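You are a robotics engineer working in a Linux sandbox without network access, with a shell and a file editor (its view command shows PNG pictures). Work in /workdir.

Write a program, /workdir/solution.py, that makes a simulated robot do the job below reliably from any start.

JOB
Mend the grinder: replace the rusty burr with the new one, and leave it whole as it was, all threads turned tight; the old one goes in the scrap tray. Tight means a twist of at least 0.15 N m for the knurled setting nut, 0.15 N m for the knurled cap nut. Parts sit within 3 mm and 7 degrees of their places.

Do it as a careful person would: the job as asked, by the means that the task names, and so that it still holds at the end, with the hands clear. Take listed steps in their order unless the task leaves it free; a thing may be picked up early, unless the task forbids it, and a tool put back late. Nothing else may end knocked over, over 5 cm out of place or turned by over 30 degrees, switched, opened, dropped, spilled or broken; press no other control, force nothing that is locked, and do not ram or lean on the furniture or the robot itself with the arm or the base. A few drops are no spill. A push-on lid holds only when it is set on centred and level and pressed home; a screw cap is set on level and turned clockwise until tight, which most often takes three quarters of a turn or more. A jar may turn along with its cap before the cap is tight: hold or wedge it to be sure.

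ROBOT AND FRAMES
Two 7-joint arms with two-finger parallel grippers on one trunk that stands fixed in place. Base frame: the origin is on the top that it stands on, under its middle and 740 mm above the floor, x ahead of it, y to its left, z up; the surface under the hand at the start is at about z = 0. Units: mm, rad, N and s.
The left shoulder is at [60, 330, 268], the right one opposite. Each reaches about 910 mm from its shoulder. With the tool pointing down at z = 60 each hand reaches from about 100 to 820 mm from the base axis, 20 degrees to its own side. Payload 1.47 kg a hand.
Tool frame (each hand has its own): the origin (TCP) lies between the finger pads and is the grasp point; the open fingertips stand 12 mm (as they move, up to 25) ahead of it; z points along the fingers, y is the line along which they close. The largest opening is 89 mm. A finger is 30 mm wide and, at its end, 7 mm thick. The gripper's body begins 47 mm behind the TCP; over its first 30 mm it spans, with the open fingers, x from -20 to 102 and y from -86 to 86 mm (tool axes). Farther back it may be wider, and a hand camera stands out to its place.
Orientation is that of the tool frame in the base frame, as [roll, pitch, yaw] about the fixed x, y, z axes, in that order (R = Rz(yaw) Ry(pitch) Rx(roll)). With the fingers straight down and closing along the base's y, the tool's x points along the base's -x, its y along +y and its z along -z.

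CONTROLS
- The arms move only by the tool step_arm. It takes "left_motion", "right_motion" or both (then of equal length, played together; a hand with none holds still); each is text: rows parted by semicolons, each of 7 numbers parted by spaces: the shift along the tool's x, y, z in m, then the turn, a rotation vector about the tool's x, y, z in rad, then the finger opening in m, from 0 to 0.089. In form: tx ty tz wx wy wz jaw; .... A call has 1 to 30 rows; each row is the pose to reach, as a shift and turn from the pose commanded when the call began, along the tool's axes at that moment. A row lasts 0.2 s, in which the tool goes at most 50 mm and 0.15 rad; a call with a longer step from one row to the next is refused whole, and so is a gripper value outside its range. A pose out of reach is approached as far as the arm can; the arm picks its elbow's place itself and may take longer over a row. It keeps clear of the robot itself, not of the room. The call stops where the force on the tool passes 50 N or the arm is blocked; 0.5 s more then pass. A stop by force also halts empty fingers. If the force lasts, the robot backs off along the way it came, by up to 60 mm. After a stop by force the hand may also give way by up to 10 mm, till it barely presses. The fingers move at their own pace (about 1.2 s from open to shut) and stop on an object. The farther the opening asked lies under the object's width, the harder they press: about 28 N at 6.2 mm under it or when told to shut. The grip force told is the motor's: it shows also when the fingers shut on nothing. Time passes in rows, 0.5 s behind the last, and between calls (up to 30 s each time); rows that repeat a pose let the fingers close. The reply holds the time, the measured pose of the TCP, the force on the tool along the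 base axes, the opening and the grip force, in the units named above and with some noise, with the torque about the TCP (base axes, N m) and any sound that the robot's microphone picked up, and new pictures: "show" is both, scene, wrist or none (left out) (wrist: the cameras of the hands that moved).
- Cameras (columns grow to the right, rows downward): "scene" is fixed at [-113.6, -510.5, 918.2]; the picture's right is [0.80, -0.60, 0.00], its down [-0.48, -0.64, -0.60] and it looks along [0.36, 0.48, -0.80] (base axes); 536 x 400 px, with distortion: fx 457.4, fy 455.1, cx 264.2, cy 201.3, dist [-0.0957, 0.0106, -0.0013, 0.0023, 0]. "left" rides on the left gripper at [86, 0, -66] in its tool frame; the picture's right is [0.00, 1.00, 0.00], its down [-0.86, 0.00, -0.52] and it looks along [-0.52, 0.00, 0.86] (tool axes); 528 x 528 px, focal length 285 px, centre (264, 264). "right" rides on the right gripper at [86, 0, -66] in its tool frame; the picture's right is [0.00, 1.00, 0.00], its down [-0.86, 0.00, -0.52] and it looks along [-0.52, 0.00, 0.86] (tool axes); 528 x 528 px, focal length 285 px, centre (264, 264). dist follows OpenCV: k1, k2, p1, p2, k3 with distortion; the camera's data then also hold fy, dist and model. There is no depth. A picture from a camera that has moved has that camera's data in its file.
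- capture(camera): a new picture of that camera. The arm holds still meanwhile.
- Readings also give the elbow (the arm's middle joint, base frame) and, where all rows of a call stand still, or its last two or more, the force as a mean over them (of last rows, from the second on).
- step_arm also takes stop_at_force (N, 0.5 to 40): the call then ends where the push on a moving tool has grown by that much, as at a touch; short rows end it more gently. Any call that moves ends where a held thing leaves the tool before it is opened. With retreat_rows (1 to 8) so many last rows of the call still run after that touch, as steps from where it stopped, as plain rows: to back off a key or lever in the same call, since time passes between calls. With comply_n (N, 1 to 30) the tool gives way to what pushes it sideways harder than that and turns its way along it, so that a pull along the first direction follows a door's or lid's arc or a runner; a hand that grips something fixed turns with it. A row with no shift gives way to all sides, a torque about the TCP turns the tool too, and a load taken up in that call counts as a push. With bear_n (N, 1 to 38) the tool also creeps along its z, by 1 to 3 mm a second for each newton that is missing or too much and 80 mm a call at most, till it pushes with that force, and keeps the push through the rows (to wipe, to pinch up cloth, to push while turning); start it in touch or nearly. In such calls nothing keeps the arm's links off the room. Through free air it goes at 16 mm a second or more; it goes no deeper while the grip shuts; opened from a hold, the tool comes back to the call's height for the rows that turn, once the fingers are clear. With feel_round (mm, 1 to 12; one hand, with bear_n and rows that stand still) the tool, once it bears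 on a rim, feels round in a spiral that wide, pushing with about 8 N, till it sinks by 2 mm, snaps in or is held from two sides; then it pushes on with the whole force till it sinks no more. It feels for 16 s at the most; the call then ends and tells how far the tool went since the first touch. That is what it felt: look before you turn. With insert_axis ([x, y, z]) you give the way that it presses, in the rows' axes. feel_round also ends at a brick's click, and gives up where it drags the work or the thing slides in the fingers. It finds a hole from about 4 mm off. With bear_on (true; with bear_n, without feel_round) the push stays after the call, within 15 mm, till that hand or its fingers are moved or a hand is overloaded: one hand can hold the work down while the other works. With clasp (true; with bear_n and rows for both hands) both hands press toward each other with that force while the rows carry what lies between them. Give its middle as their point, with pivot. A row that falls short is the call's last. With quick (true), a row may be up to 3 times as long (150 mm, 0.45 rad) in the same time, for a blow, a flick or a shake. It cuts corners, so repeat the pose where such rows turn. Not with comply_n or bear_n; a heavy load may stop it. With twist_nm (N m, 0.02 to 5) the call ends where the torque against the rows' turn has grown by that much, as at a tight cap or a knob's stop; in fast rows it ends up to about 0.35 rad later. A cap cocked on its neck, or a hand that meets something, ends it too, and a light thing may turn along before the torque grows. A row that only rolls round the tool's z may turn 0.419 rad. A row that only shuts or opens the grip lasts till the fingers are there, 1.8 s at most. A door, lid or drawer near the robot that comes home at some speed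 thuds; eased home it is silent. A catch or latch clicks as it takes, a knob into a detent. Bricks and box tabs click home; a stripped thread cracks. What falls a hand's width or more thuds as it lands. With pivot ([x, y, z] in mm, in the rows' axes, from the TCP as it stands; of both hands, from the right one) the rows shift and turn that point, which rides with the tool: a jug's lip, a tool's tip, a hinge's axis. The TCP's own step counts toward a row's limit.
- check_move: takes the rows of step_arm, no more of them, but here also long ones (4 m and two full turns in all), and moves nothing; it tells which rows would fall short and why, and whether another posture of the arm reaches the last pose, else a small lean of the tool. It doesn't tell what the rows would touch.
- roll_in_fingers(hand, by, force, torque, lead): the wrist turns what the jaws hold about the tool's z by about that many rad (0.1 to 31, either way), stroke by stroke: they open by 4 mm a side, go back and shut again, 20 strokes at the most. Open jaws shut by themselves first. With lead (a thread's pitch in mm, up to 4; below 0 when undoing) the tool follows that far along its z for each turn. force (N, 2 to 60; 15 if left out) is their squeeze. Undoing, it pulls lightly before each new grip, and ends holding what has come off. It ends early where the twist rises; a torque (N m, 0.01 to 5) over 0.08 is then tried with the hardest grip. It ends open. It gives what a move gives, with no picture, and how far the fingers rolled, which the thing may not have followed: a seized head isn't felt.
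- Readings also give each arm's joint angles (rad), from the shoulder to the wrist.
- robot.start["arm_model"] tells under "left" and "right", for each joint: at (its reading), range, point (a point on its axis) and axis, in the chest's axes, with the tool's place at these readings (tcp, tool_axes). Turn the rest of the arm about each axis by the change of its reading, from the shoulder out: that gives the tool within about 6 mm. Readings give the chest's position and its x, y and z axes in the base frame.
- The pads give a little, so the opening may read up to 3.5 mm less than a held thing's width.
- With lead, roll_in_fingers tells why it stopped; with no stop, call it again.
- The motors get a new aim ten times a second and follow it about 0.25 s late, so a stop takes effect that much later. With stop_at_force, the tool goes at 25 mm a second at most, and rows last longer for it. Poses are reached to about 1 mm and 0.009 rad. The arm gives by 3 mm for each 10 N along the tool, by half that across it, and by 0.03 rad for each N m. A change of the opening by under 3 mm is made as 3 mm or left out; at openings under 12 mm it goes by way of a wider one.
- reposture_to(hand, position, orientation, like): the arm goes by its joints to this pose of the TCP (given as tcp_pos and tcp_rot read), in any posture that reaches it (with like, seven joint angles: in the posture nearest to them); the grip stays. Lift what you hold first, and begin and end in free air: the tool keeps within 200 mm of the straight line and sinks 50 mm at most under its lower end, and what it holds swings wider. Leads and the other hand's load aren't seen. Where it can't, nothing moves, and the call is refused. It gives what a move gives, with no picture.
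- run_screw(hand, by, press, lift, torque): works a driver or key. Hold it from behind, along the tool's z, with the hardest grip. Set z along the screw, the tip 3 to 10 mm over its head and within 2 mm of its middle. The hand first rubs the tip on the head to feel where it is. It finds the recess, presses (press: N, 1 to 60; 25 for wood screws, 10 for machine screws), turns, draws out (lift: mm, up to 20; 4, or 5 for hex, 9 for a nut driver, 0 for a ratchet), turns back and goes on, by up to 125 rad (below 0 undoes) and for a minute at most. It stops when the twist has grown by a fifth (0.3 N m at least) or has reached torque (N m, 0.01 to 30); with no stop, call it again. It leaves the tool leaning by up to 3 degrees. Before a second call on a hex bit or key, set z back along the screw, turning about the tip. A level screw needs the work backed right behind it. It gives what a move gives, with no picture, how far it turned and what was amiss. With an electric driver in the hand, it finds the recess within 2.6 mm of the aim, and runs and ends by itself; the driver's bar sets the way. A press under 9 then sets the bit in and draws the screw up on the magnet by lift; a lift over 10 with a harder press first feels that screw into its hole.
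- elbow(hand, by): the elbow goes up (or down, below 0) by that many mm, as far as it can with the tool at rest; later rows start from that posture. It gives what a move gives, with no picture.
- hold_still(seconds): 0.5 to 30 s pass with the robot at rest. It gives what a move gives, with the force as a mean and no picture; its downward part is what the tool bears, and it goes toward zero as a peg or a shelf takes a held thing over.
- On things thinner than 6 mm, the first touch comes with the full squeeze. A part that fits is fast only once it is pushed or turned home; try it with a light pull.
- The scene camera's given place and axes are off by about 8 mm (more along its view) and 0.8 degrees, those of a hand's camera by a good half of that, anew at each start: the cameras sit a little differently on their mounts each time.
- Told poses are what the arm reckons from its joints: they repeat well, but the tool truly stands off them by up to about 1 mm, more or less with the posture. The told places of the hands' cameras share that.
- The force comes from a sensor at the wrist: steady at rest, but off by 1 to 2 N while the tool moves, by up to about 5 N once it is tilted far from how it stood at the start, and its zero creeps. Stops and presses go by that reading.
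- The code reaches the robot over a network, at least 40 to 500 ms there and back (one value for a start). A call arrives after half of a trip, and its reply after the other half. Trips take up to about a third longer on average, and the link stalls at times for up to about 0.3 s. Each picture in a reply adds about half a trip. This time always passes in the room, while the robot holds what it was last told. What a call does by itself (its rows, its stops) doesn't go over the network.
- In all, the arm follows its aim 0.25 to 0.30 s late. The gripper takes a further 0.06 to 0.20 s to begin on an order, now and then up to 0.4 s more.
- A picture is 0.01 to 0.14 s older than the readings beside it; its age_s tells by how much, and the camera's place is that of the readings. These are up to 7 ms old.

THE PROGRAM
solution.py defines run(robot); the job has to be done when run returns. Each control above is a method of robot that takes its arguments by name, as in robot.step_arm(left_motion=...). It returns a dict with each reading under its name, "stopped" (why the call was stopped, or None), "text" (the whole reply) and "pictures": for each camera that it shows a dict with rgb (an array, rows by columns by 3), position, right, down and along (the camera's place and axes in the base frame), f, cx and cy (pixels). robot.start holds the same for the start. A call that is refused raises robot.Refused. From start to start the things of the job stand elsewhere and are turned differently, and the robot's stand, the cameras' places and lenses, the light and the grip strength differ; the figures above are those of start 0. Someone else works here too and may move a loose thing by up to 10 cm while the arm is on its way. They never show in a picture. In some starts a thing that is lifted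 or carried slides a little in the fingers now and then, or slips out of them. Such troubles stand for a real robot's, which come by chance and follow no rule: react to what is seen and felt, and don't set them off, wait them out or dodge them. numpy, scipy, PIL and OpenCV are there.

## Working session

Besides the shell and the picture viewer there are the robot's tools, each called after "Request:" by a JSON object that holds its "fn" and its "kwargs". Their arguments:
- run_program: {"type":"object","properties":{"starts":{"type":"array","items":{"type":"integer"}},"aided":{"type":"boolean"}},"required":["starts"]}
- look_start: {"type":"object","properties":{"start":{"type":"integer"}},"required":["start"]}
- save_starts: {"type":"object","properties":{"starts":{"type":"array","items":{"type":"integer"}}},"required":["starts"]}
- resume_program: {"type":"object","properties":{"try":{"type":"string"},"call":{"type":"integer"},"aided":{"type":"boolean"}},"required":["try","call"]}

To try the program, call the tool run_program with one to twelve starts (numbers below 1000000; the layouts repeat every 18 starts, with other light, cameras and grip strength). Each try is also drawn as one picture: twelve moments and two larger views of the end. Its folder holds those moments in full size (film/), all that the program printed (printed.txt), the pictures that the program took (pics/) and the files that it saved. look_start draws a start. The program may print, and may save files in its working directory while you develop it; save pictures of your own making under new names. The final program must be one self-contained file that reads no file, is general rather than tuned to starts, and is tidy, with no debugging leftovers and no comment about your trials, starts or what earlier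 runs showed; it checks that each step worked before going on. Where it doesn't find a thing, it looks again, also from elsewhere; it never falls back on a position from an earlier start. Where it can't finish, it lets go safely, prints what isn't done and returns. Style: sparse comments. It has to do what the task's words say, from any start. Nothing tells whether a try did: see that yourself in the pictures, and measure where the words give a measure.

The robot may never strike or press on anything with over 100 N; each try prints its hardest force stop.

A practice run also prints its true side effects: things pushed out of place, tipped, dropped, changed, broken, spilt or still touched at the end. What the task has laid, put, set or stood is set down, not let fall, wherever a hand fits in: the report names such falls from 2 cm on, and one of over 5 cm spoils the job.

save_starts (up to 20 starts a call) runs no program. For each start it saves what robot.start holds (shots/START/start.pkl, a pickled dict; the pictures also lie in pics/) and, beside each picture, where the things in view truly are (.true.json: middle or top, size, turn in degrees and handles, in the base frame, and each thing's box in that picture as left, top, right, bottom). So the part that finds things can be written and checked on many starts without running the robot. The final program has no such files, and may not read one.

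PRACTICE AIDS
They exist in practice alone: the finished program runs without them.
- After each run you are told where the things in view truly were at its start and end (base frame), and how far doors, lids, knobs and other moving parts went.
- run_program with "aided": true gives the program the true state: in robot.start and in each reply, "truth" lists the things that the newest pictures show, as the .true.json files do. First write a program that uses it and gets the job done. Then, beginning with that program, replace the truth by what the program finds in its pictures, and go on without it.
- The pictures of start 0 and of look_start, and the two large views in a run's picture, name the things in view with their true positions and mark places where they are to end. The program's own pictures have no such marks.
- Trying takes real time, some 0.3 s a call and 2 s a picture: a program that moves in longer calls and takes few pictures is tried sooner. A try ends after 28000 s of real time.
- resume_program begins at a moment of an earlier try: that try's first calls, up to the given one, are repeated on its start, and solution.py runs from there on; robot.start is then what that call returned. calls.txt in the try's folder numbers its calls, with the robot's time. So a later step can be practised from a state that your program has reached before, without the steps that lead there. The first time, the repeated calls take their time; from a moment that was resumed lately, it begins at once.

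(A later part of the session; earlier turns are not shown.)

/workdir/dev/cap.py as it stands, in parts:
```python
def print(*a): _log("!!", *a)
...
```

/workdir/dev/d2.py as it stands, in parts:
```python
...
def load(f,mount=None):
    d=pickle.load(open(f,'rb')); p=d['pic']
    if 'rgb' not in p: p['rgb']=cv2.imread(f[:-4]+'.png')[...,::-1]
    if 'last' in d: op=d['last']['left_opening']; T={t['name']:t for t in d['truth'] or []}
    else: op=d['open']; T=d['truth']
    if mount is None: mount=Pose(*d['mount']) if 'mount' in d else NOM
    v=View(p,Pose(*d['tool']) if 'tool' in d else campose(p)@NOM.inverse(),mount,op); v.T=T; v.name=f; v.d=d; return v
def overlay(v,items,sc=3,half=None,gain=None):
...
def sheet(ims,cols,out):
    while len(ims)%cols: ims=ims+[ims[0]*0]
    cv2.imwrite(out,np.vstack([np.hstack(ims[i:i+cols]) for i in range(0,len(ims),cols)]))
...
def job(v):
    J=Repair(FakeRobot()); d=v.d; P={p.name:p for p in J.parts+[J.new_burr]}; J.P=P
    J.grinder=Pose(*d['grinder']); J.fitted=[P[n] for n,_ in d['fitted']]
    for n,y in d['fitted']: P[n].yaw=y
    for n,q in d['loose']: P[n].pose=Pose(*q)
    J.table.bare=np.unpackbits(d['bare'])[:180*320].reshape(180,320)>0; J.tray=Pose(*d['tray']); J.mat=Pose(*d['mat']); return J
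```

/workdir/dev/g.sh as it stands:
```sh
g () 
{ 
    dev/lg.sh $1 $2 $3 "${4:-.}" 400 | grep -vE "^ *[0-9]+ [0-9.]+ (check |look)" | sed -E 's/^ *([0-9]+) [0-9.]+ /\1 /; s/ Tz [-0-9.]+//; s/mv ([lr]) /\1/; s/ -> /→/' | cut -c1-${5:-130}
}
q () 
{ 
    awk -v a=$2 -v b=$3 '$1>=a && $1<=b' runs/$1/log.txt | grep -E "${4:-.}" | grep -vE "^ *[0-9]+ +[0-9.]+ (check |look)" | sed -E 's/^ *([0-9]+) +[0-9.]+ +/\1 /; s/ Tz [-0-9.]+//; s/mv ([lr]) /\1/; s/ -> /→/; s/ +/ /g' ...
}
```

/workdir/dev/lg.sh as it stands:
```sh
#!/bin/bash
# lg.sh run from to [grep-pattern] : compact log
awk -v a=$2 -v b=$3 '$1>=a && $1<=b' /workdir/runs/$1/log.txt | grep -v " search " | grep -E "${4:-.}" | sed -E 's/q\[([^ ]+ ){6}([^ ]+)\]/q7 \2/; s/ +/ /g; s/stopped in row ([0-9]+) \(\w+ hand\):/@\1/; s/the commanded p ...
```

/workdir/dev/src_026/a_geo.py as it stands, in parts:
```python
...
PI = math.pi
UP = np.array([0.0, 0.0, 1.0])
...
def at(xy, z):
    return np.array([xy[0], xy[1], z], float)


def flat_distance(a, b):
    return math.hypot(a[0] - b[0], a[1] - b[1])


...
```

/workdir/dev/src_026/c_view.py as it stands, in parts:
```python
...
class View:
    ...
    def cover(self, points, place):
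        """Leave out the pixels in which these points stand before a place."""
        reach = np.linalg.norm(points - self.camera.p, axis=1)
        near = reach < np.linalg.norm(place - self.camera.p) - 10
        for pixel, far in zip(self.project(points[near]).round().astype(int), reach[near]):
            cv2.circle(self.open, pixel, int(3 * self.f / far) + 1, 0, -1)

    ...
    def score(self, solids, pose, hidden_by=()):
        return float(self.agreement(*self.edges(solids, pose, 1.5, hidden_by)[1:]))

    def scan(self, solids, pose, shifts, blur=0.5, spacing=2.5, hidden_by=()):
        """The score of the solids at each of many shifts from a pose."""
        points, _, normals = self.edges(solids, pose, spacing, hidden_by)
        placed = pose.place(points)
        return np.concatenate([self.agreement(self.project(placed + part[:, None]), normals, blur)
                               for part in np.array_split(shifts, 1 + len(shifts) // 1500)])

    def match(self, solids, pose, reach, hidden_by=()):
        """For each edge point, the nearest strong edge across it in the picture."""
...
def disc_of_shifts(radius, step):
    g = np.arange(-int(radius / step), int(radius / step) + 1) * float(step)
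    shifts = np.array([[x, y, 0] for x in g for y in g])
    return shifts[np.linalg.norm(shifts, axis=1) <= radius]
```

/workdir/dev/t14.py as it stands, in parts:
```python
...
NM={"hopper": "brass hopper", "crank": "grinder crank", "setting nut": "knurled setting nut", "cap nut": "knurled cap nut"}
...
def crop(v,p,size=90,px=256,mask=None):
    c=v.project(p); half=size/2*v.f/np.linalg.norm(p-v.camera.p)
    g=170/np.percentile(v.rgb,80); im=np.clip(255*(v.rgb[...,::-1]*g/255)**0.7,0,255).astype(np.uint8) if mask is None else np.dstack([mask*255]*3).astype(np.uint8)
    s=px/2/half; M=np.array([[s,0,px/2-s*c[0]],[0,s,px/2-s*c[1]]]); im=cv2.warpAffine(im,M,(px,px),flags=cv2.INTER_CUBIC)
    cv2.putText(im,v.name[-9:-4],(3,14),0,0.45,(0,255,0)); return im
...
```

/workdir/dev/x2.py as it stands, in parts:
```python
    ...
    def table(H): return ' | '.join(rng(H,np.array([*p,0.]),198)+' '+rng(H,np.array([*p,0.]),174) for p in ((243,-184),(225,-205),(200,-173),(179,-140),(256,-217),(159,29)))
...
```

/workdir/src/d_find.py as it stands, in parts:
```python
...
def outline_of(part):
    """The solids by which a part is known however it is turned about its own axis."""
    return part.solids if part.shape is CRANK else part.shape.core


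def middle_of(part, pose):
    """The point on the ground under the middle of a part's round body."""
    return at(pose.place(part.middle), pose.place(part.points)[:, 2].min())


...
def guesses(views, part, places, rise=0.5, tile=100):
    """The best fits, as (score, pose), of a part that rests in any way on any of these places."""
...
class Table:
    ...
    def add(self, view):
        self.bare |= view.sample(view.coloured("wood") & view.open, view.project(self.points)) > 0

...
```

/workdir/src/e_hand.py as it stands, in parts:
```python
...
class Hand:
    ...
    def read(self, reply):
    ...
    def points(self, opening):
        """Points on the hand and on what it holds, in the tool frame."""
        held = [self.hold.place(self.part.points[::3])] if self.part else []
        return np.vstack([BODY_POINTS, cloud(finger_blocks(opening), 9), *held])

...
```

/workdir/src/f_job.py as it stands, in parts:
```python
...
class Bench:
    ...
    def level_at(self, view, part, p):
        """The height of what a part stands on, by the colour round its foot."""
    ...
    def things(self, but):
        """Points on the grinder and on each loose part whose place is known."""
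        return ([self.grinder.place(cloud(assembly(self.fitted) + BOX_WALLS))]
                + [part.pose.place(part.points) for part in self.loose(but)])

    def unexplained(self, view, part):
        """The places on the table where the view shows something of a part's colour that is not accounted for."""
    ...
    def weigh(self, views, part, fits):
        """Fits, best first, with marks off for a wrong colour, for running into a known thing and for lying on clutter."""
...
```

```bash
cd /workdir; source dev/g.sh; for s in 1 3 6 12; do echo "--- $s"; q 028_start$s 0 2000 "!!|DROP| inspect (crank|setting nut) (True|False)|== (topple|stand_up|push|put_on|pick_up)" 150 | sed -E 's/\[ */[/g; s/ y-?[0-9.]+ / /g; s/mid \[[^]]*\] //' | cut -c1-110 | awk '{k=$2$3$4$5$6; if(k!=p)print; p=k}' | head -48; done
```

```text
--- 1
96 == pick_up crank
108 DROP crank 1 [385.5 -84.3 0. ] x
135 inspect crank False [385.5 -84.3 0. ] t0.0 TRUE[[119.0, -8.0] t163 z[-23.0, 40.0]]
187 inspect crank True [79.1 -1.2 14.2] t162.5 TRUE[[119.0, -8.0] t163 z[-23.0, 40.0]]
187 == topple crank
187 == push crank
212 inspect crank True [73.3 -32.1 10.8] t72.8 TRUE[[114.0, -34.0] t73 z[-6.0, 33.0]]
212 == stand_up crank
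251 inspect crank True [171.4 -120.9 0. ] t0.0 TRUE[[169.0, -85.0] t0 z[0.0, 35.0]]
251 == pick_up crank
292 DROP crank 1 [213.4 -4.1 0. ] x
352 inspect crank True [136.6 -267.8 0. ] t0.0 TRUE[[130.0, -233.0] t0 z[0.0, 35.0]]
352 == pick_up crank
360 !! the right hand does not reach there
365 == pick_up crank
373 !! the left hand does not reach there
378 == pick_up crank
386 !! the right hand does not reach there
391 == pick_up crank
399 !! the left hand does not reach there
404 == pick_up crank
412 !! the right hand does not reach there
417 == pick_up crank
425 !! the left hand does not reach there
430 == pick_up crank
438 !! the right hand does not reach there
443 == pick_up crank
451 !! the left hand does not reach there
456 == pick_up crank
464 !! the right hand does not reach there
469 == pick_up crank
477 !! the left hand does not reach there
482 == pick_up crank
490 !! the right hand does not reach there
495 == pick_up crank
503 !! the left hand does not reach there
--- 3
96 == pick_up crank
108 DROP crank 1 [374.9 -140.5 0. ] x
138 inspect crank True [450.8 -235.5 0. ] t0.0 TRUE[[419.0, -256.0] t0 z[0.0, 35.0]]
138 == pick_up crank
145 !! the right hand met something on its way down
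149 == pick_up crank
159 !! the crank has left the right hand
179 inspect crank True [325.8 -36.6 0. ] t0.0 TRUE[[302.0, -65.0] t0 z[0.0, 35.0]]
179 == pick_up crank
190 !! the fingers did not close on the crank
194 == pick_up crank
204 !! the left arm stopped in row 1 (left hand): the held thing left the tool; the commanded pose is now the 
212 == pick_up crank
222 !! the right hand met something on its way down
225 == pick_up crank
226 == push crank
249 inspect crank True [317.3 -53. 0. ] t0.0 TRUE[[290.0, -81.0] t0 z[0.0, 35.0]]
249 == pick_up crank
250 == push crank
258 !! the right hand met something on its way down
274 inspect crank True [317.5 -52.7 0. ] t0.0 TRUE[[290.0, -81.0] t0 z[0.0, 35.0]]
274 == pick_up crank
275 == push crank
300 inspect crank True [322.2 -58.4 0. ] t0.0 TRUE[[294.0, -83.0] t0 z[0.0, 35.0]]
300 == pick_up crank
301 == push crank
325 inspect crank True [326.9 -62.5 0. ] t0.0 TRUE[[296.0, -85.0] t0 z[0.0, 35.0]]
325 == pick_up crank
326 == push crank
348 inspect crank True [328.8 -63.4 0. ] t0.0 TRUE[[298.0, -85.0] t0 z[0.0, 35.0]]
348 == pick_up crank
349 == push crank
371 inspect crank True [329.5 -63.7 0. ] t0.0 TRUE[[298.0, -85.0] t0 z[0.0, 35.0]]
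371 == pick_up crank
372 == push crank
380 !! the crank could not be taken
397 inspect crank True [330. -63.5 0. ] t0.0 TRUE[[299.0, -85.0] t0 z[0.0, 35.0]]
397 == pick_up crank
398 == push crank
420 inspect crank True [330. -63.5 0. ] t0.0 TRUE[[299.0, -85.0] t0 z[0.0, 35.0]]
420 == pick_up crank
421 == push crank
447 inspect crank True [331.1 -63.5 0. ] t0.0 TRUE[[300.0, -85.0] t0 z[0.0, 35.0]]
447 == pick_up crank
448 == push crank
470 inspect crank True [331.4 -63.5 0. ] t0.0 TRUE[[300.0, -85.0] t0 z[0.0, 35.0]]
470 == pick_up crank
471 == push crank
--- 6
95 == pick_up crank
104 !! the crank has left the left hand
118 inspect crank True [158. 71.7 0. ] t0.0 TRUE[[190.0, 53.0] t0 z[0.0, 35.0]]
118 == pick_up crank
132 DROP crank 1 [212.2 6.2 0. ] x
147 inspect crank True [270.8 58.1 0. ] t0.0 TRUE[[304.0, 41.0] t0 z[0.0, 35.0]]
147 == pick_up crank
176 !! the crank has left the left hand
193 inspect crank True [223.4 29.3 0. ] t0.0 TRUE[[256.0, 12.0] t0 z[0.0, 35.0]]
193 == pick_up crank
207 DROP crank 1 [219.3 -6.6 0. ] x
229 inspect crank True [301.9 -174.5 10.3] t71.0 TRUE[[291.0, -136.0] t73 z[-6.0, 33.0]]
229 == stand_up crank
264 inspect crank True [189.3 61. 0. ] t0.0 TRUE[[214.0, 34.0] t0 z[0.0, 35.0]]
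264 == pick_up crank
332 == stand_up setting nut
383 inspect setting nut True [135.3 42.6 15.7] t89.7 TRUE[[130.0, 41.0] t90 z[-5.0, 37.0]]
383 == stand_up setting nut
417 inspect setting nut False [167.1 64.1 15.4] t89.8 TRUE[[173.0, 61.0] t90 z[-2.0, 35.0]]
431 inspect setting nut True [169.8 66.1 15.9] t89.8 TRUE[[173.0, 61.0] t90 z[-2.0, 35.0]]
431 == stand_up setting nut
470 inspect setting nut True [130.1 40.5 0. ] t0.0 TRUE[[130.0, 40.0] t180 z[0.0, 11.0]]
470 == pick_up setting nut
491 == put_on setting nut
491 == pick_up setting nut
500 !! the setting nut has left the left hand
501 == put_on setting nut
516 inspect setting nut True [103.3 -2.2 0. ] t0.0 TRUE[[103.0, -3.0] t180 z[0.0, 11.0]]
516 == pick_up setting nut
539 !! the thread of the setting nut did not catch
540 == put_on setting nut
553 == pick_up setting nut
571 !! the thread of the setting nut did not catch
572 == put_on setting nut
585 == stand_up setting nut
600 !! the setting nut has left the left hand
602 == put_on setting nut
633 inspect setting nut True [148. 44.7 0. ] t0.0 TRUE[[148.0, 45.0] t0 z[0.0, 11.0]]
633 == pick_up setting nut
--- 12
97 == pick_up crank
109 DROP crank 1 [265.5 -35.6 0. ] x
134 inspect crank True [224.8 -42.6 0. ] t0.0 TRUE[[212.0, -79.0] t9 z[-1.0, 49.0]]
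134 == pick_up crank
135 == push crank
142 !! the left hand met something on its way down
156 inspect crank True [224.8 -42.8 0. ] t0.0 TRUE[[212.0, -79.0] t9 z[-1.0, 49.0]]
156 == pick_up crank
157 == push crank
164 !! the left hand met something on its way down
178 inspect crank True [224.6 -44.4 0. ] t0.0 TRUE[[212.0, -79.0] t9 z[-1.0, 49.0]]
178 == pick_up crank
179 == push crank
204 inspect crank True [280.5 -80.3 0. ] t0.0 TRUE[[247.0, -95.0] t0 z[0.0, 35.0]]
204 == pick_up crank
257 DROP crank 1 [244.2 -1.9 0. ] x
279 inspect crank True [334.2 -187.3 9.1] t73.8 TRUE[[303.0, -160.0] t90 z[-1.0, 24.0]]
279 == stand_up crank
316 inspect crank True [133.4 -98.2 0. ] t0.0 TRUE[[143.0, -134.0] t0 z[0.0, 35.0]]
316 == pick_up crank
390 == stand_up setting nut
435 inspect setting nut False [345. -120.8 24.8] t88.5 TRUE[[349.0, -111.0] t90 z[-6.0, 39.0]]
694 !! the left arm stopped in row 4 (left hand): the force on the tool passed its limit at 64 N (the readings
717 inspect setting nut False [345. -120.8 24.8] t88.5 TRUE[[349.0, -111.0] t90 z[-6.0, 39.0]]
```

```bash
cd /workdir; source dev/g.sh; q 028_start12 390 440 "weigh|guesses|inspect|!!" 190; echo; q 028_start12 680 696 "mv|!!|roomiest|==" 190 | tail -8; echo; q 028_start6 383 431 "weigh|inspect" 150; echo;  q 028_start3 700 901 "weigh|inspect|==|!!" 150 | head -30
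```

```text
410 guesses n2549 0.75 [ 371. -271.] t92 | 0.57 [432. 129.] t90 | 0.51 [ 398. -250.] t93 TRUE[[349.0, -111.0] y101.0 t90 z[-6.0, 39.0]]
410 weigh 0.73 [ 371. -271. -0.] t92 | 0.50 [432. 129. -0.] t90 | 0.46 [ 348. -109. -0.] t88
410 == inspect setting nut
435 guesses n877 0.31 [ 394. -277.] t89 | 0.22 [ 380. -282.] t6 TRUE[[349.0, -111.0] y101.0 t90 z[-6.0, 39.0]]
435 weigh 0.24 [ 394. -277. 1.] t89 | 0.17 [ 380. -282. 1.] t6
435 inspect setting nut False [ 345. -120.8 24.8] y-79.0 t88.5 mid [ 350.4 -119.7 8.9] TRUE[[349.0, -111.0] y101.0 t90 z[-6.0, 39.0]]

692 roomiest left n68 [567. 226.5 231. ] tw -0.0 lean -0.0
693 l1 [-0. 0. -1.5] 0.00→[566.7, 226.0, 232.6] q[1.20 0.32 -1.12 1.83 0.31 1.18 1.28] F [-1.2 1.3 1.6] o 89.3 
694 l4 [0. 0. 0.] 1.50→[561.4, 242.1, 228.8] q[1.08 0.10 -0.94 1.99 0.13 0.99 0.36] F [-2.5 -0.3 -0.8] o 88.8 stopped in row 4 (left hand): the force on the tool passed its limit at 64 N (th
694 !! the left arm stopped in row 4 (left hand): the force on the tool passed its limit at 64 N (the readings are from after the stop); the commanded pose is now the measured one
694 == back_off 
695 l2 [ 0.5 0.4 -6. ] 0.00→[559.9, 247.8, 232.9] q[1.05 0.13 -0.94 1.94 0.15 1.07 0.33] F [-1.1 0.2 -1.2] o 88.8 
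696 l1 [ 0. 0. -0.9] 0.00→[560.1, 247.9, 234.3] q[1.06 0.13 -0.94 1.94 0.15 1.08 0.33] F [-0.2 0.5 -0.4] o 88.3 
696 == locate setting nut

383 weigh 0.48 [130. 41. -0.] t90 | 0.21 [129. 36. -1.] t7
383 inspect setting nut True [135.3 42.6 15.7] y-163.8 t89.7 mid [130.1 41. -0.3] TRUE[[130.0, 41.0] y-73.0 t90 z[-5.0, 37.0]]
407 weigh 0.54 [172. 62. -0.] t91 | 0.45 [124. 347. -0.] t88 | 0.19 [257. 7. 0.] t90
412 weigh 0.53 [171. 58. -0.] t85 | 0.34 [172. 57. -0.] t1 | 0.25 [ 76. 276. -0.] t89
417 weigh 0.63 [461. 146. -0.] t86 | 0.20 [210. 255. -0.] t88 | 0.17 [50. -0. -0.] t91
417 == inspect setting nut
417 inspect setting nut False [167.1 64.1 15.4] y-82.2 t89.8 mid [170.3 59.7 -0.6] TRUE[[173.0, 61.0] y36.0 t90 z[-2.0, 35.0]]
417 == inspect setting nut
431 weigh 0.45 [173. 62. -0.] t90 | 0.23 [174. 60. 0.] t5
431 inspect setting nut True [169.8 66.1 15.9] y6.6 t89.8 mid [173. 61.6 -0.1] TRUE[[173.0, 61.0] y36.0 t90 z[-2.0, 35.0]]

701 == stand_on 
712 == take_off setting nut
712 == lift_off setting nut
719 == unscrew setting nut
746 == stand_on 
759 == stand_up setting nut
778 == locate setting nut
781 weigh 0.47 [350. 40. -0.] t86 | 0.41 [461. 39. 0.] t90 | 0.39 [322. -22. -0.] t1
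786 weigh 0.68 [469. 154. -0.] t88 | 0.49 [326. -27. -0.] t1 | 0.46 [348. 41. -1.] t97
786 == inspect setting nut
798 weigh 0.04 [488. 156. -2.] t86 | 0.01 [466. 133. -3.] t11
798 inspect setting nut False [345.1 37.9 24.6] y113.8 t88.5 mid [350.1 40.1 8.7] TRUE[[350.0, 41.0] y112.0 t90 z[-3.0, 35.0]]
802 weigh 0.58 [474. 159. -1.] t82 | 0.57 [478. 161. -1.] t99 | 0.46 [350. 41. -0.] t90
802 == inspect setting nut
814 weigh 0.26 [456. 131. 1.] t93 | -0.09 [467. 133. -7.] t3
814 inspect setting nut False [345.1 37.9 24.6] y113.8 t88.5 mid [350.1 40.1 8.7] TRUE[[350.0, 41.0] y112.0 t90 z[-3.0, 35.0]]
814 == inspect setting nut
828 weigh 0.40 [322. -30. -1.] t1 | 0.06 [328. -25. -1.] t87
828 inspect setting nut False [345.1 37.9 24.6] y113.8 t88.5 mid [350.1 40.1 8.7] TRUE[[350.0, 41.0] y112.0 t90 z[-3.0, 35.0]]
828 == inspect setting nut
842 weigh 0.37 [351. 41. -0.] t91 | 0.17 [348. 34. -4.] t16
842 inspect setting nut False [345.1 37.9 24.6] y113.8 t88.5 mid [350.1 40.1 8.7] TRUE[[350.0, 41.0] y112.0 t90 z[-3.0, 35.0]]
842 == inspect setting nut
856 weigh 0.37 [350. 41. 0.] t89 | 0.19 [348. 34. -3.] t13
856 inspect setting nut False [345.1 37.9 24.6] y113.8 t88.5 mid [350.1 40.1 8.7] TRUE[[350.0, 41.0] y112.0 t90 z[-3.0, 35.0]]
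861 weigh 0.53 [ 66. -273. -0.] t91 | 0.46 [44. 32. -0.] t89 | 0.46 [ 123. -341. -0.] t92
866 weigh 0.58 [ 116. -352. -0.] t86 | 0.52 [ 54. -269. -0.] t92 | 0.50 [ 249. -216. -0.] t90
866 == inspect setting nut
```

```bash
cd /workdir; source dev/g.sh; q 028_start3 179 226 "mv|!!|roomiest|best_grip|spot" 175 | sed -E 's/q\[[^]]*\] //' | grep -vE "^[0-9]+ [lr]1 " | head -44; q 028_start3 275 284 "mv|!!|roomiest" 175 | sed -E 's/q\[[^]]*\] //'
```

```text
180 roomiest left n12 [335.1 -25.7 31. ] tw -1.4 lean -0.6
180 best_grip left crank tw -1.3 lean -0.60 crowd 33
181 l3 [ 0.1 0. -126.6] 0.00→[325.9, -36.4, 232.0] F [-0.7 0.4 -0.1] o 42.5 
182 l7 [0. 0. 0.] 2.83→[326.2, -37.5, 232.3] F [-0.4 0.6 -0.1] o 42.5 
183 l7 [-14.7 0.6 -4.5] -0.00→[335.4, -25.6, 236.7] F [-0.9 0.4 -0.2] o 42.5 
184 l20 [-55.1 0. 80.5] -0.00→[335.5, -25.9, 139.4] F [-0.5 0.1 0.1] o 42.5 
185 l14 [-35.8 0.1 52.3] -0.00→[335.1, -25.2, 75.8] F [-0.6 0.3 -0.5] o 42.5 
186 spot crank True [325.5 -36.5 0. ] y-130.6 t0.0 TRUE[[302.0, -65.0] y-131.0 t0 z[0.0, 35.0]]
187 l4 [0.1 0.3 0.1] 0.00→[335.2, -25.2, 76.0] F [-0.6 0.2 -0.4] o 34.3 
188 l10 [-25.4 -0. 37.1] -0.00→[335.2, -25.2, 31.1] F [-0.5 0.6 -0.2] o 34.3 
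189 l3 [0. 0. 0.] 0.00→[336.4, -25.3, 33.0] F [0.1 0.7 3. ] o 0.0 
190 l3 [0. 0. 0.] 0.00→[336.1, -25.1, 33.1] F [-0.5 0.3 -0.3] o 34.1 
190 !! the fingers did not close on the crank
191 l3 [0. 0. 0.] 0.00→[336.2, -25.1, 33.1] F [-0.5 0.2 -0.5] o 44.9 
192 l20 [ 55.1 -0. -80.7] 0.00→[335.5, -25.5, 128.4] F [-0.7 0.5 -0.1] o 44.9 
193 l20 [ 55.1 -0. -80.7] 0.00→[335.9, -25.3, 226.8] F [-0.7 0.2 -0.2] o 44.9 
194 l2 [ 5.5 -0. -8.1] 0.00→[335.2, -25.2, 235.8] F [-0.5 0.3 -0.3] o 44.9 
195 roomiest left n12 [334.9 -25.6 31. ] tw -1.4 lean -0.6
195 best_grip left crank tw -1.3 lean -0.60 crowd 37
196 l20 [-54.7 0.2 80.6] 0.00→[334.6, -25.5, 138.6] F [-1. -0.2 -0.4] o 42.0 
197 l14 [-35.5 0. 52.2] 0.00→[333.8, -25.5, 75.2] F [-0.6 0. -0.4] o 42.0 
198 spot crank True [321.2 -42.5 0. ] y-130.5 t0.0 TRUE[[297.0, -71.0] y-131.0 t0 z[0.0, 35.0]]
199 roomiest left n12 [330.5 -31.6 31. ] tw -1.3 lean -0.6
199 best_grip left crank tw -1.3 lean -0.60 crowd 159
200 l3 [ 6.1 -0.8 4. ] -0.00→[330.3, -31.2, 75.1] F [-0.3 -0.1 -0.4] o 42.0 
201 spot crank True [321.6 -42.7 0. ] y-130.6 t0.0 TRUE[[297.0, -71.0] y-131.0 t0 z[0.0, 35.0]]
202 l4 [-0.1 -0.5 -0.1] 0.00→[330.5, -31.9, 76.4] F [-0.6 0.1 -0.6] o 34.1 
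203 l10 [-25.4 -0.1 37. ] 0.00→[331.2, -31.9, 31.1] F [ 0. -0.2 -0.2] o 34.1 
204 l3 [0. 0. 0.] 0.00→[331.0, -31.9, 30.9] F [-0.3 0.2 0.9] o 0.0 stopped in row 1 (left hand): the held thing left the tool; the comma
204 !! the left arm stopped in row 1 (left hand): the held thing left the tool; the commanded pose is now the measured one
205 l20 [ 55.4 0.1 -81. ] 0.00→[330.9, -31.7, 128.6] F [-0.7 0. -0.6] o 0.0 
206 l20 [ 55.4 0.1 -81. ] 0.00→[331.0, -31.8, 227.1] F [-0.8 0.1 -0.2] o 0.0 
207 l2 [ 5.5 -0. -8.1] 0.00→[330.8, -31.7, 237.1] F [-0.2 0.1 -0.3] o 0.0 
209 l20 [-144.6 257.4 -237.6] -1.50→[302.1, 328.6, 351.7] F [-0.7 0.3 -0.2] o 0.0 
210 l9 [ -94.1 -110.6 -66. ] -0.67→[289.7, 479.6, 399.8] F [-0.4 0. -0.6] o 0.0 
213 roomiest right n12 [330.9 -31.8 31. ] tw 0.0 lean 0.6
213 best_grip right crank tw 0.0 lean 0.60 crowd 81
214 r14 [ 40.6 -448.2 162.5] -0.84→[331.8, -31.4, 238.5] F [ 0.1 -0.3 -0.5] o 42.5 
215 r20 [55.1 -0.1 80.7] -0.00→[332.0, -31.8, 140.0] F [ 0.3 -0.3 -0.4] o 42.5 
216 r14 [35.8 -0. 52.5] -0.00→[332.3, -31.3, 77.3] F [ 0.2 -0.2 -0.6] o 42.5 
217 spot crank True [315. -52.7 0. ] y-132.9 t0.0 TRUE[[290.0, -80.0] y-133.0 t0 z[0.0, 35.0]]
218 roomiest right n12 [324.8 -42.2 31. ] tw -0.0 lean 0.6
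218 best_grip right crank tw -0.0 lean 0.60 crowd 399
219 r4 [-9.8 2.1 6.7] 0.03→[326.0, -42.2, 77.1] F [ 0.3 -0.3 -0.4] o 42.5 
275 roomiest right n12 [317.5 -52.7 27.5] tw -0.0 lean -0.0
277 roomiest right n216 [270.7 -20.8 31.9] tw 0.2 lean 0.6
278 r3 [ 0.1 -0. -128.3] 0.00→[316.9, -53.2, 233.3] F [ 0.7 -0.6 0.4] o 9.1 
279 r7 [0. 0. 0.] -2.50→[317.7, -53.6, 232.3] F [-0.3 -0.3 0. ] o 0.0 
280 r7 [ 14.5 -54.8 -4.4] 0.00→[270.6, -21.1, 237.0] F [ 0.1 -0.2 -0.2] o 0.0 
281 r20 [54.8 -0.1 80. ] -0.00→[270.6, -20.8, 139.6] F [ 0. -0.2 -0.3] o 0.0 
282 r14 [35.6 -0. 51.9] -0.00→[270.6, -20.7, 76.6] F [-0.1 -0.1 -0.3] o 0.0 
283 r10 [25.3 0. 37.1] -0.00→[270.8, -20.2, 32.4] F [-0.1 -0.2 -0.3] o 0.0 
284 r19 [ 0. 75. -0.] 0.00→[284.7, -25.4, 31.8] F [ 0.1 -0.4 -0.4] o 0.0 stopped in row 6 (right hand): touch
```

```bash
cd /workdir; source dev/g.sh; grep -E "look" runs/028_start3/log.txt | awk '($1>=260 && $1<=300)||($1>=828&&$1<=856)' | cut -c1-70; q 028_start3 284 312 "mv|!!|roomiest" 175 | sed -E 's/q\[[^]]*\] //' | sed -n '1,3p;$p'; q 028_start3 300 420 "mv" 175 | sed -E 's/q\[[^]]*\] //' | grep " 75\. "; cat dev/t14.py | head -40; sed -n 1,60p dev/d2.py
```

```text
 263  643.7 look 033_r [317.1 -53.5 234.3]
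 267  680.5 look 034_r [317.3 -52.9 104.2]
 274  691.7 look 035_r [317.3 -53.4 104.5]
 288  725.5 look 036_r [300.9 -47.1 234.7]
 293  763.5 look 037_r [323.5 -57.9 103.6]
 300  774.6 look 038_r [323.3 -58.1 103.8]
 828 2238.2 look 101_l [326.2 -27.1  81. ]
 835 2251.7 look 102_l [349.9  39.2  80.3]
 842 2263.6 look 103_l [350.1  39.5  79.9]
 849 2276.8 look 104_l [348.8  40.3  80.4]
 856 2288.8 look 105_l [348.1  40.1  80.7]
284 r19 [ 0. 75. -0.] 0.00→[284.7, -25.4, 31.8] F [ 0.1 -0.4 -0.4] o 0.0 stopped in row 6 (right hand): touch
285 r1 [-1.7 -8. -2.5] 0.00→[277.2, -23.1, 35.6] F [ 0.1 -0.3 -0.2] o 0.0 
286 roomiest right n5 [300.4 -46.6 234. ] tw 0.0 lean -0.0
312 roomiest right n5 [304.7 -58.6 234. ] tw 0.0 lean -0.0
310 r19 [ 0. 75. 0.] 0.00→[282.7, -50.9, 31.4] F [ 0.2 -0.5 -0.2] o 0.0 stopped in row 12 (right hand): touch
333 r19 [ 0. 75. 0.] 0.00→[311.1, -58.0, 31.0] F [-0.5 -0.6 0.3] o 0.0 
356 r19 [ 0. 75. 0.] 0.00→[312.3, -59.6, 31.1] F [-0.4 -0.3 -0.3] o 0.0 
379 r19 [ 0. 75. 0.] 0.00→[312.8, -59.7, 31.8] F [-0.1 -0.3 -0.2] o 0.0 
405 r19 [ 0. 75. 0.] 0.00→[312.4, -59.1, 30.9] F [-0.3 -0.4 0. ] o 0.0 
exec(open('dev/d2.py').read())
import re
NM={"hopper": "brass hopper", "crank": "grinder crank", "setting nut": "knurled setting nut", "cap nut": "knurled cap nut"}
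def views_of(run,name,c0,c1=1e9):
    out=[]
    for l in open(f'runs/{run}/log.txt'):
        m=re.match(r'\s*(\d+)\s+\S+ look (\S+)',l)
        if m and c0<=int(m[1])<=c1:
            d=pickle.load(open(f'runs/{run}/{m[2]}.pkl','rb')); t=d['truth'].get(NM.get(name,name))
            if t: out.append((f'runs/{run}/{m[2]}.pkl',np.array(t['centre']),d))
    return out
def crop(v,p,size=90,px=256,mask=None):
    c=v.project(p); half=size/2*v.f/np.linalg.norm(p-v.camera.p)
    g=170/np.percentile(v.rgb,80); im=np.clip(255*(v.rgb[...,::-1]*g/255)**0.7,0,255).astype(np.uint8) if mask is None else np.dstack([mask*255]*3).astype(np.uint8)
    s=px/2/half; M=np.array([[s,0,px/2-s*c[0]],[0,s,px/2-s*c[1]]]); im=cv2.warpAffine(im,M,(px,px),flags=cv2.INTER_CUBIC)
    cv2.putText(im,v.name[-9:-4],(3,14),0,0.45,(0,255,0)); return im
if __name__=='__main__' and len(sys.argv)>1:
    ims=[]
    for a in sys.argv[1:]:
        run,name,c0=a.split(':'); vs=views_of(run,name,int(c0)); 
        pick=[vs[0]]+sorted(vs[1:],key=lambda x:np.linalg.norm(x[2]['tool'][0]-x[1]))[:2]
        for f,p,d in pick:
            v=load(f); ims.append(crop(v,p,120))
    sheet(ims,6,'v/a.png')
import pickle,glob,os,sys,time
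for f in sorted(glob.glob('src/[a-y]_*.py')): exec(compile(open(f).read(),f,'exec'))
np.set_printoptions(suppress=True,precision=2,linewidth=200)
NOM=Pose(np.array([86.5,0,-66.2]),np.c_[[0,1,0],[-0.8558,0,-0.5173],[-0.5173,0,0.8558]])
def campose(p):
    R=np.c_[p['right'],p['down'],p['along']]; u,_,v=np.linalg.svd(R); return Pose(np.array(p['position'],float),u@v)
def load(f,mount=None):
    d=pickle.load(open(f,'rb')); p=d['pic']
    if 'rgb' not in p: p['rgb']=cv2.imread(f[:-4]+'.png')[...,::-1]
    if 'last' in d: op=d['last']['left_opening']; T={t['name']:t for t in d['truth'] or []}
    else: op=d['open']; T=d['truth']
    if mount is None: mount=Pose(*d['mount']) if 'mount' in d else NOM
    v=View(p,Pose(*d['tool']) if 'tool' in d else campose(p)@NOM.inverse(),mount,op); v.T=T; v.name=f; v.d=d; return v
def overlay(v,items,sc=3,half=None,gain=None):
    g=gain or 170/np.percentile(v.rgb,80)
    im=cv2.resize(np.clip(255*(v.rgb[...,::-1]*g/255)**0.7,0,255).astype(np.uint8),None,fx=sc,fy=sc,interpolation=cv2.INTER_CUBIC)
    P=[]
    for it in items:
        _,px,_=v.edges(it[0],it[1],1.5,it[2] if len(it)>2 else ()); P.append(px)
        for q in px: cv2.circle(im,tuple(int(x) for x in (q+0.5)*sc),1,(0,255,0),-1)
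    if half:
        P=np.vstack(P); c=((P.min(0)+P.max(0))/2*sc).astype(int); im=cv2.getRectSubPix(im,(2*half,2*half),(float(c[0]),float(c[1])))
    return im
def sheet(ims,cols,out):
    while len(ims)%cols: ims=ims+[ims[0]*0]
    cv2.imwrite(out,np.vstack([np.hstack(ims[i:i+cols]) for i in range(0,len(ims),cols)]))
class FakeRobot:
    start=pickle.load(open('shots/0/start.pkl','rb'))
def job(v):
    J=Repair(FakeRobot()); d=v.d; P={p.name:p for p in J.parts+[J.new_burr]}; J.P=P
    J.grinder=Pose(*d['grinder']); J.fitted=[P[n] for n,_ in d['fitted']]
    for n,y in d['fitted']: P[n].yaw=y
    for n,q in d['loose']: P[n].pose=Pose(*q)
    J.table.bare=np.unpackbits(d['bare'])[:180*320].reshape(180,320)>0; J.tray=Pose(*d['tray']); J.mat=Pose(*d['mat']); return J
```

```bash
cd /workdir; cat > /tmp/t.py <<'P'
import sys; sys.argv=sys.argv[:1]
exec(open('dev/t14.py').read())
ims=[]
for n in ('034_r','035_r','038_r'):
    v=load(f'runs/028_start3/{n}.pkl'); ims.append(crop(v,np.array([305,-60,10.]),170,400))
vs=[load(f'runs/028_start3/{n}.pkl') for n in ('102_l','103_l')]
J=job(vs[0]); nut=J.P['setting nut']
val,pose=guesses(vs,nut,np.array([350,41,0])+disc_of_shifts(6,1.5),3.0,2000)[0]; print(val,pose.p,[v.score(nut.solids,pose) for v in vs])
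ims+= [overlay(v,[(nut.solids,pose)],5,200) for v in vs]+[crop(vs[0],np.array([350,41,16.]),50,400)]
sheet(ims,3,'v/a.png')
P
python3 /tmp/t.py
```

```text
0.3815134067528667 [355.72  42.7   16.2 ] [0.3223517532090951, 0.44067506029662096]
```

View /workdir/v/a.png

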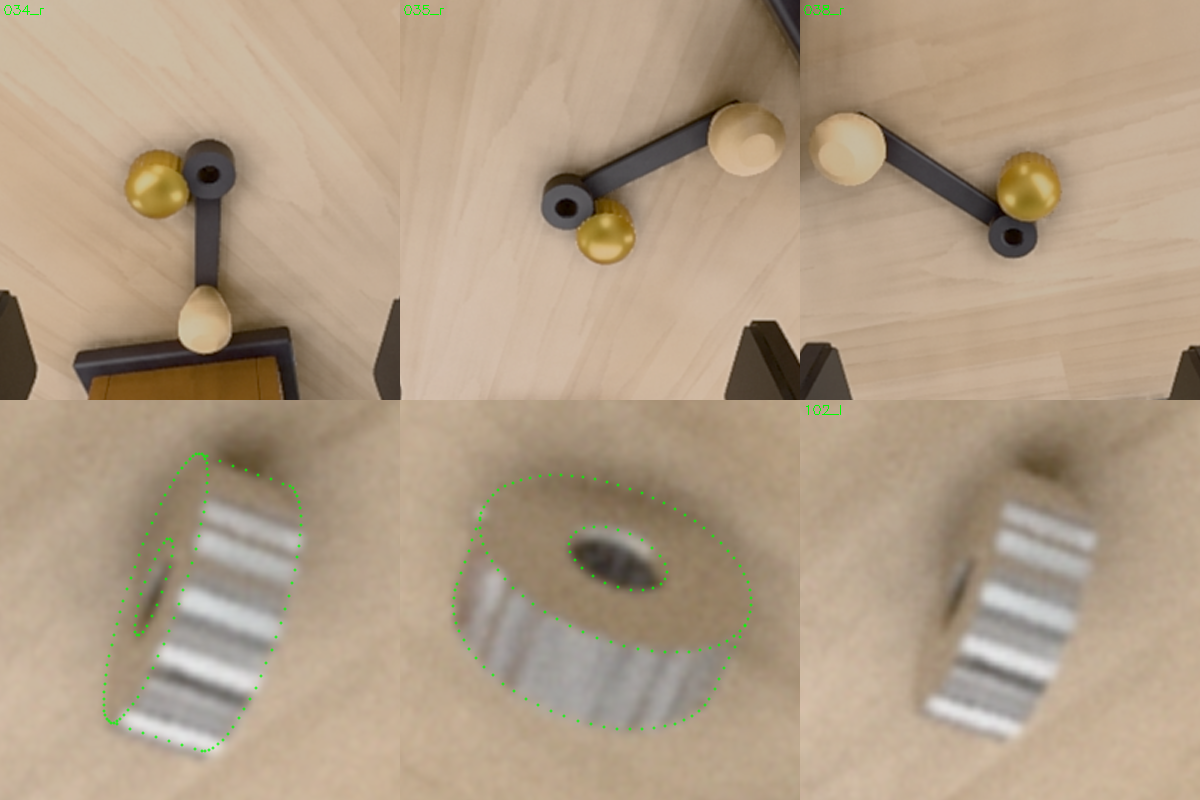

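```bash
cd /workdir; cat dev/t15.py; echo ----; cat dev/t17.py; echo ----; cat dev/t21.py; ls -la dev/*.pkl
```

```text
# dataset of inspect events
exec(open('dev/t14.py').read().split("if __name__")[0])
def events(pat):
    E=[]
    for d in sorted(glob.glob(pat)):
        looks=None
        for l in open(d+'/log.txt'):
            m=re.match(r'\s*(\d+)\s+\S+ (.*)',l)
            if not m: continue
            s=m[2]
            if s.startswith('== inspect'): looks=[]; name=s[11:].strip(); best=None
            elif looks is not None and s.startswith('look'): looks.append(d+'/'+s.split()[1]+'.pkl')
            elif looks is not None and s.startswith('guesses'):
                best=[(float(a),float(x),float(y),int(t)) for a,x,y,t in re.findall(r'([-\d.]+) \[\s*([-\d.]+)\s+([-\d.]+)\s*\] t(\d+)',s)]
            elif looks is not None and s.startswith('inspect'):
                if looks and best:
                    dd=pickle.load(open(looks[0],'rb')); t=dd['truth'].get(NM.get(name,name))
                    dist=flat_distance(t['centre'],dd['tool'][0]) if t else 999
                    E.append(dict(run=d[5:],c=int(m[1]),name=name,looks=looks,best=best,ok=' True ' in s,dist=dist,t=t,place=dd['tool'][0]))
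                looks=None
    return E
if __name__=='__main__':
    E=events('runs/02[05]_start*')+events('runs/018_start*'); pickle.dump(E,open('dev/ins.pkl','wb'))
    import collections
    for n in sorted({e['name'] for e in E}):
        print(n,'true',sorted('%.2f%s'%(e['best'][0][0],'' if e['t']['tilt']<10 or e['t']['tilt']>175 else 'L') for e in E if e['name']==n and e['dist']<(45 if n=='crank' else 22))[:22])
        print('   false',sorted([e['best'][0][0] for e in E if e['name']==n and e['dist']>45])[::-1][:22], sum(e['name']==n and e['dist']>45 for e in E))
----
exec(open('dev/t14.py').read().split("if __name__")[0])
import multiprocessing as mp
cv2.setNumThreads(1)
E=pickle.load(open('dev/ins.pkl','rb'))
def one(e):
  try:
    vs=[load(f) for f in e['looks']]
    if 'bare' not in vs[0].d: return None
    Jb=job(vs[0]); part=Jb.P[e['name']]; t0=time.process_time()
    place=at(e['place'],0)
    if flat_distance(place,Jb.grinder.p)<62 and Jb.hopper not in Jb.fitted: place[2]=80
    place[2]=Jb.level_at(vs[0],part,place)
    for v in vs: v.cover(np.vstack(Jb.things(part)),place+10*UP)
    g=guesses(vs,part,place+disc_of_shifts(25,1.5),3.0,2000)
    val,pose=max(g,key=lambda fit: fit[0] - 0.04 * np.clip(abs(middle_of(part, fit[1])[2] - place[2]), 1, 6))
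    T=[v.T.get(NM.get(part.name,part.name)) for v in vs]; t=T[0] or T[-1]
    c=pose.place((part.points.max(0)+part.points.min(0))/2)
    dist=np.linalg.norm(c-t['centre']) if t else 999
    other=min((flat_distance(c,x['centre']),n) for n,x in [*vs[0].T.items(),('',{'centre':[9999,0]})] if 'centre' in x)
    return dict(e,val=val,pose=tuple(pose),d2=dist,each=[v.score(outline_of(part),pose) for v in vs],other=other,time=time.process_time()-t0,dist=flat_distance(place,t['centre']) if t else 999)
  except Exception as x:
    return None
if __name__=='__main__':
    E=[e for e in E if not e['run'].startswith('018') and (e['name'] not in ('hopper','crank') or e['dist']<45 or e['best'][0][0]>0.24)]
    with mp.Pool(os.cpu_count()) as p: R=[r for r in p.map(one,E,1) if r]
    pickle.dump(R,open('dev/ins2.pkl','wb'))
    for n in sorted({e['name'] for e in R}):
        S=[e for e in R if e['name']==n]
        print(n,'t%.1f'%np.mean([e['time'] for e in S]),'true',' '.join(sorted('%.2f'%e['val'] for e in S if e['d2']<6)[:14]))
        print('   missed',[(e['run'][2:],e['c'],round(e['val'],2),round(e['dist'])) for e in S if e['d2']>=6 and e['dist']<30])
        print('   false',[('%.2f'%e['val'],e['other'][1][-8:] if e['other'][0]<25 else '') for e in sorted(S,key=lambda e:-e['val']) if e['d2']>=6 and not (e['other'][0]<10 and 'rusty' in e['other'][1])][:16])
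----
exec(open('dev/t14.py').read().split("if __name__")[0])
import multiprocessing as mp
cv2.setNumThreads(1)
def cases(pat):
    out=[]
    for d in sorted(glob.glob(pat)):
        state=None; seen=set()
        for l in open(d+'/log.txt'):
            m=re.match(r'\s*(\d+)\s+\S+ (.*)',l)
            if not m: continue
            s=m[2]
            if s.startswith('== locate'): name=s[10:].strip(); state='L'; cur=dict(run=d[5:],c=m[1],name=name,looks=[]); out.append(cur)
            elif s.startswith('== inspect'): state='I'
            elif s.startswith('inspect'): state='L' if ' False ' in s else None
            elif s.startswith('=='): state=None
            elif state=='L' and s.startswith('look'): cur['looks'].append(d+'/'+s.split()[1]+'.pkl')
    return out
def one(e):
    res=''; truth=None
    for f in e['looks']:
        t=pickle.load(open(f,'rb'))['truth'].get(NM.get(e['name'],e['name']))
        if t: truth=t
    if not truth: return None
    for f in e['looks'][:3 if e['name'] in ('hopper','crank') else 7]:
        v=load(f); Jb=job(v); part=Jb.P[e['name']]
        if part in Jb.fitted: return None
        Jb.table.add(v)
        fits=Jb.weigh([v],part,guesses([v],part,Jb.unexplained(v,part)))[:3]; hit=False; res+=' |'
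        for val,pose in fits:
            if val>0.25:
                c=pose.place((part.points.max(0)+part.points.min(0))/2); ok=flat_distance(c,truth['centre'])<25
                res+=' %s%.2f'%('T' if ok else 'f',val); hit|=ok
                if ok: break
        if hit: break
    return '%s %s %s %s t%d%s'%(e['run'][2:],e['c'],e['name'][:5],np.array(truth['centre']).astype(int),truth['tilt'],res)
if __name__=='__main__':
    E=[e for p in sys.argv[1:] for e in cases('runs/'+p+'_start*')]
    k=int(os.environ['K'])
    for e in E[k::2]:
        t=time.time(); r=one(e)
        if r: print(r,'%ds'%(time.time()-t),flush=True)
-rw-r--r-- 1 agent agent 253040 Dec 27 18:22 dev/ins.pkl
-rw-r--r-- 1 agent agent 208901 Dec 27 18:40 dev/ins2.pkl
-rw-r--r-- 1 agent agent    440 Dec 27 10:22 dev/m0.pkl
```

```bash
cd /workdir; cat > dev/t22.py <<'P'
exec(open('dev/t14.py').read().split("if __name__")[0])
cv2.setNumThreads(1)
def events(d):
    state=None; E=[]
    for l in open(d+'/log.txt'):
        m=re.match(r'\s*(\d+)\s+\S+ (.*)',l)
        if not m: continue
        s=m[2]
        if s.startswith('== locate'): name=s[10:].strip(); state='L'; n=0; loc=m[1]
        elif s.startswith('== inspect'): state='I'; E.append(dict(kind='I',name=name,looks=[],c=m[1],loc=loc))
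        elif s.startswith('inspect'): state='L' if ' False ' in s else None
        elif s.startswith('=='): state=None
        elif s.startswith('look') and state=='L':
            n+=1
            if n<6: E.append(dict(kind='L',name=name,looks=[d+'/'+s.split()[1]+'.pkl'],c=m[1],loc=loc))
        elif s.startswith('look') and state=='I': E[-1]['looks'].append(d+'/'+s.split()[1]+'.pkl')
    for e in E:
        ts=[pickle.load(open(f,'rb'))['truth'].get(NM.get(e['name'],e['name'])) for x in E if x['loc']==e['loc'] for f in x['looks'][:1]] if 't' not in e else []
        ts=[t for t in ts if t]
        for x in E:
            if x['loc']==e['loc'] and 't' not in x: x['t']=ts[-1] if ts else None
    return [e for e in E if e['looks']]
def one(e):
    vs=[load(f) for f in e['looks']]; Jb=job(vs[0]); part=Jb.P[e['name']]
    if part in Jb.fitted: return []
    if e['kind']=='I':
        place=at(vs[0].tool.p,0)
        if flat_distance(place,Jb.grinder.p)<62 and Jb.hopper not in Jb.fitted: place[2]=80
        place[2]=Jb.level_at(vs[0],part,place)
        for v in vs: v.cover(np.vstack(Jb.things(part)),place+10*UP)
        g=guesses(vs,part,place+disc_of_shifts(25,1.5),3.0,2000)
        g=[(v-0.03*np.clip(abs(middle_of(part,p)[2]-place[2])-2,0,7),p) for v,p in g]
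        fits=Jb.weigh(vs,part,g)[:1]
    else:
        Jb.table.add(vs[0]); fits=Jb.weigh(vs,part,guesses(vs,part,Jb.unexplained(vs[0],part)))[:4]
    out=[]
    for val,pose in fits:
        c=pose.place((part.points.max(0)+part.points.min(0))/2); d=flat_distance(c,e['t']['centre']) if e['t'] else 999
        ech=[]
        for k in (0.5,0.8):
            r=k*np.ptp(part.points); a=np.arange(0,2*PI,1.0/r); ring=r*np.c_[np.cos(a),np.sin(a),0*a]
            ech.append(np.mean([v.scan(outline_of(part),pose,ring,0.5,1.5) for v in vs],axis=0).max())
        out.append(dict(kind=e['kind'],name=e['name'],val=val,d=d,tilt=pose.tilt,ech=ech,f=e['looks'],c=e['c'],pose=tuple(pose),tt=e['t'] and e['t']['tilt']))
    return out
if __name__=='__main__':
    k=int(sys.argv[1]); R=[]; t0=time.time()
    for d in (sorted(glob.glob('runs/028_start*'))+sorted(glob.glob('runs/026_start*'))+sorted(glob.glob('runs/025_start*')))[k::2]:
        try: E=events(d)
        except Exception as x: print(d,x); continue
        cnt={}
        for e in E:
            key=(e['loc'],e['kind']); cnt[key]=cnt.get(key,0)+1
            if e['name'] in ('hopper','crank') or cnt[key]>14: continue
            try: R+=one(e)
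            except Exception as x: pass
        pickle.dump(R,open(f'dev/fits{k}.pkl','wb'))
        if time.time()-t0>430: break
    print(len(R),d)
P
(python3 dev/t22.py 0 & python3 dev/t22.py 1; wait); cat > dev/t23.py <<'P'
import pickle,numpy as np
R=pickle.load(open('dev/fits0.pkl','rb'))+pickle.load(open('dev/fits1.pkl','rb'))
for kind in 'LI':
  for n in sorted({r['name'] for r in R}):
    S=[r for r in R if r['kind']==kind and r['name']==n]
    T=sorted([r for r in S if r['d']<7],key=lambda r:r['val']); F=sorted([r for r in S if r['d']>25],key=lambda r:-r['val'])
    f=lambda r:'%d/%d/%d'%(100*r['val'],100*r['ech'][0],100*r['ech'][1])
    print(kind,n,len(T),'T',*map(f,T[:9])); print('     ',len(F),'F',*map(f,F[:12]))
P
python3 dev/t23.py
```

```text
396 runs/025_start3
595 runs/025_start13
L cap nut 62 T 42/21/8 46/3/16 47/18/8 48/18/11 53/5/12 55/6/10 55/17/11 60/13/19 60/48/28
      33 F 68/41/53 66/60/21 65/30/41 65/33/32 64/40/30 63/25/37 55/33/12 53/45/29 50/48/18 50/55/51 50/57/57 49/15/22
L new burr 26 T 8/6/16 27/24/28 32/13/15 36/10/13 47/53/52 48/7/34 50/6/35 51/20/10 51/7/12
      58 F 63/52/19 57/57/53 49/77/68 49/46/40 46/17/3 45/51/41 44/55/53 43/50/49 43/43/42 42/7/25 41/41/43 40/21/18
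L rusty burr 9 T 26/13/11 27/5/12 30/6/8 32/6/8 33/18/9 56/11/19 69/16/14 72/9/8 82/7/9
      2 F 23/34/35 4/38/24
L setting nut 30 T 30/9/3 33/11/5 36/4/6 43/18/5 43/15/13 44/32/20 45/19/12 45/18/10 46/26/20
      299 F 86/85/86 86/85/85 82/4/0 78/50/36 75/73/71 75/58/49 73/52/36 71/70/69 71/68/61 70/61/57 69/66/59 69/59/58
L spacer sleeve 80 T 19/23/14 26/15/28 26/15/26 31/20/24 35/24/22 36/9/20 36/5/12 37/5/13 38/45/33
      58 F 47/51/52 37/53/52 36/43/35 31/48/50 30/49/51 27/21/24 27/19/27 27/22/20 26/32/35 26/32/25 26/26/16 23/34/35
I cap nut 18 T 56/6/16 59/18/8 67/11/8 71/6/9 74/9/9 74/9/14 75/7/13 79/4/7 81/14/5
      4 F 48/25/35 10/21/20 3/19/17 -2/15/19
I new burr 16 T 42/9/12 43/9/13 45/2/5 47/6/19 51/6/5 52/7/5 54/8/5 58/8/8 62/5/5
      27 F 24/16/10 22/13/15 17/12/16 16/28/21 16/5/3 12/5/6 11/6/13 10/3/8 9/14/16 8/22/24 7/3/7 6/10/10
I rusty burr 4 T 64/10/12 78/13/11 81/2/9 83/6/5
      0 F
I setting nut 17 T 4/16/15 37/6/6 37/4/5 37/6/8 37/4/5 40/6/7 40/6/7 44/13/4 47/8/6
      118 F 70/2/-1 55/62/57 39/-1/0 36/52/49 35/40/40 32/27/21 31/30/35 31/25/24 31/33/32 30/39/35 29/35/33 29/34/33
I spacer sleeve 6 T 15/13/7 73/0/7 74/5/3 74/5/7 74/7/5 77/3/3
      68 F 30/21/12 25/32/28 24/40/37 23/30/27 22/15/37 21/37/38 18/21/21 17/13/9 17/27/26 17/6/4 17/22/22 17/20/24
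```

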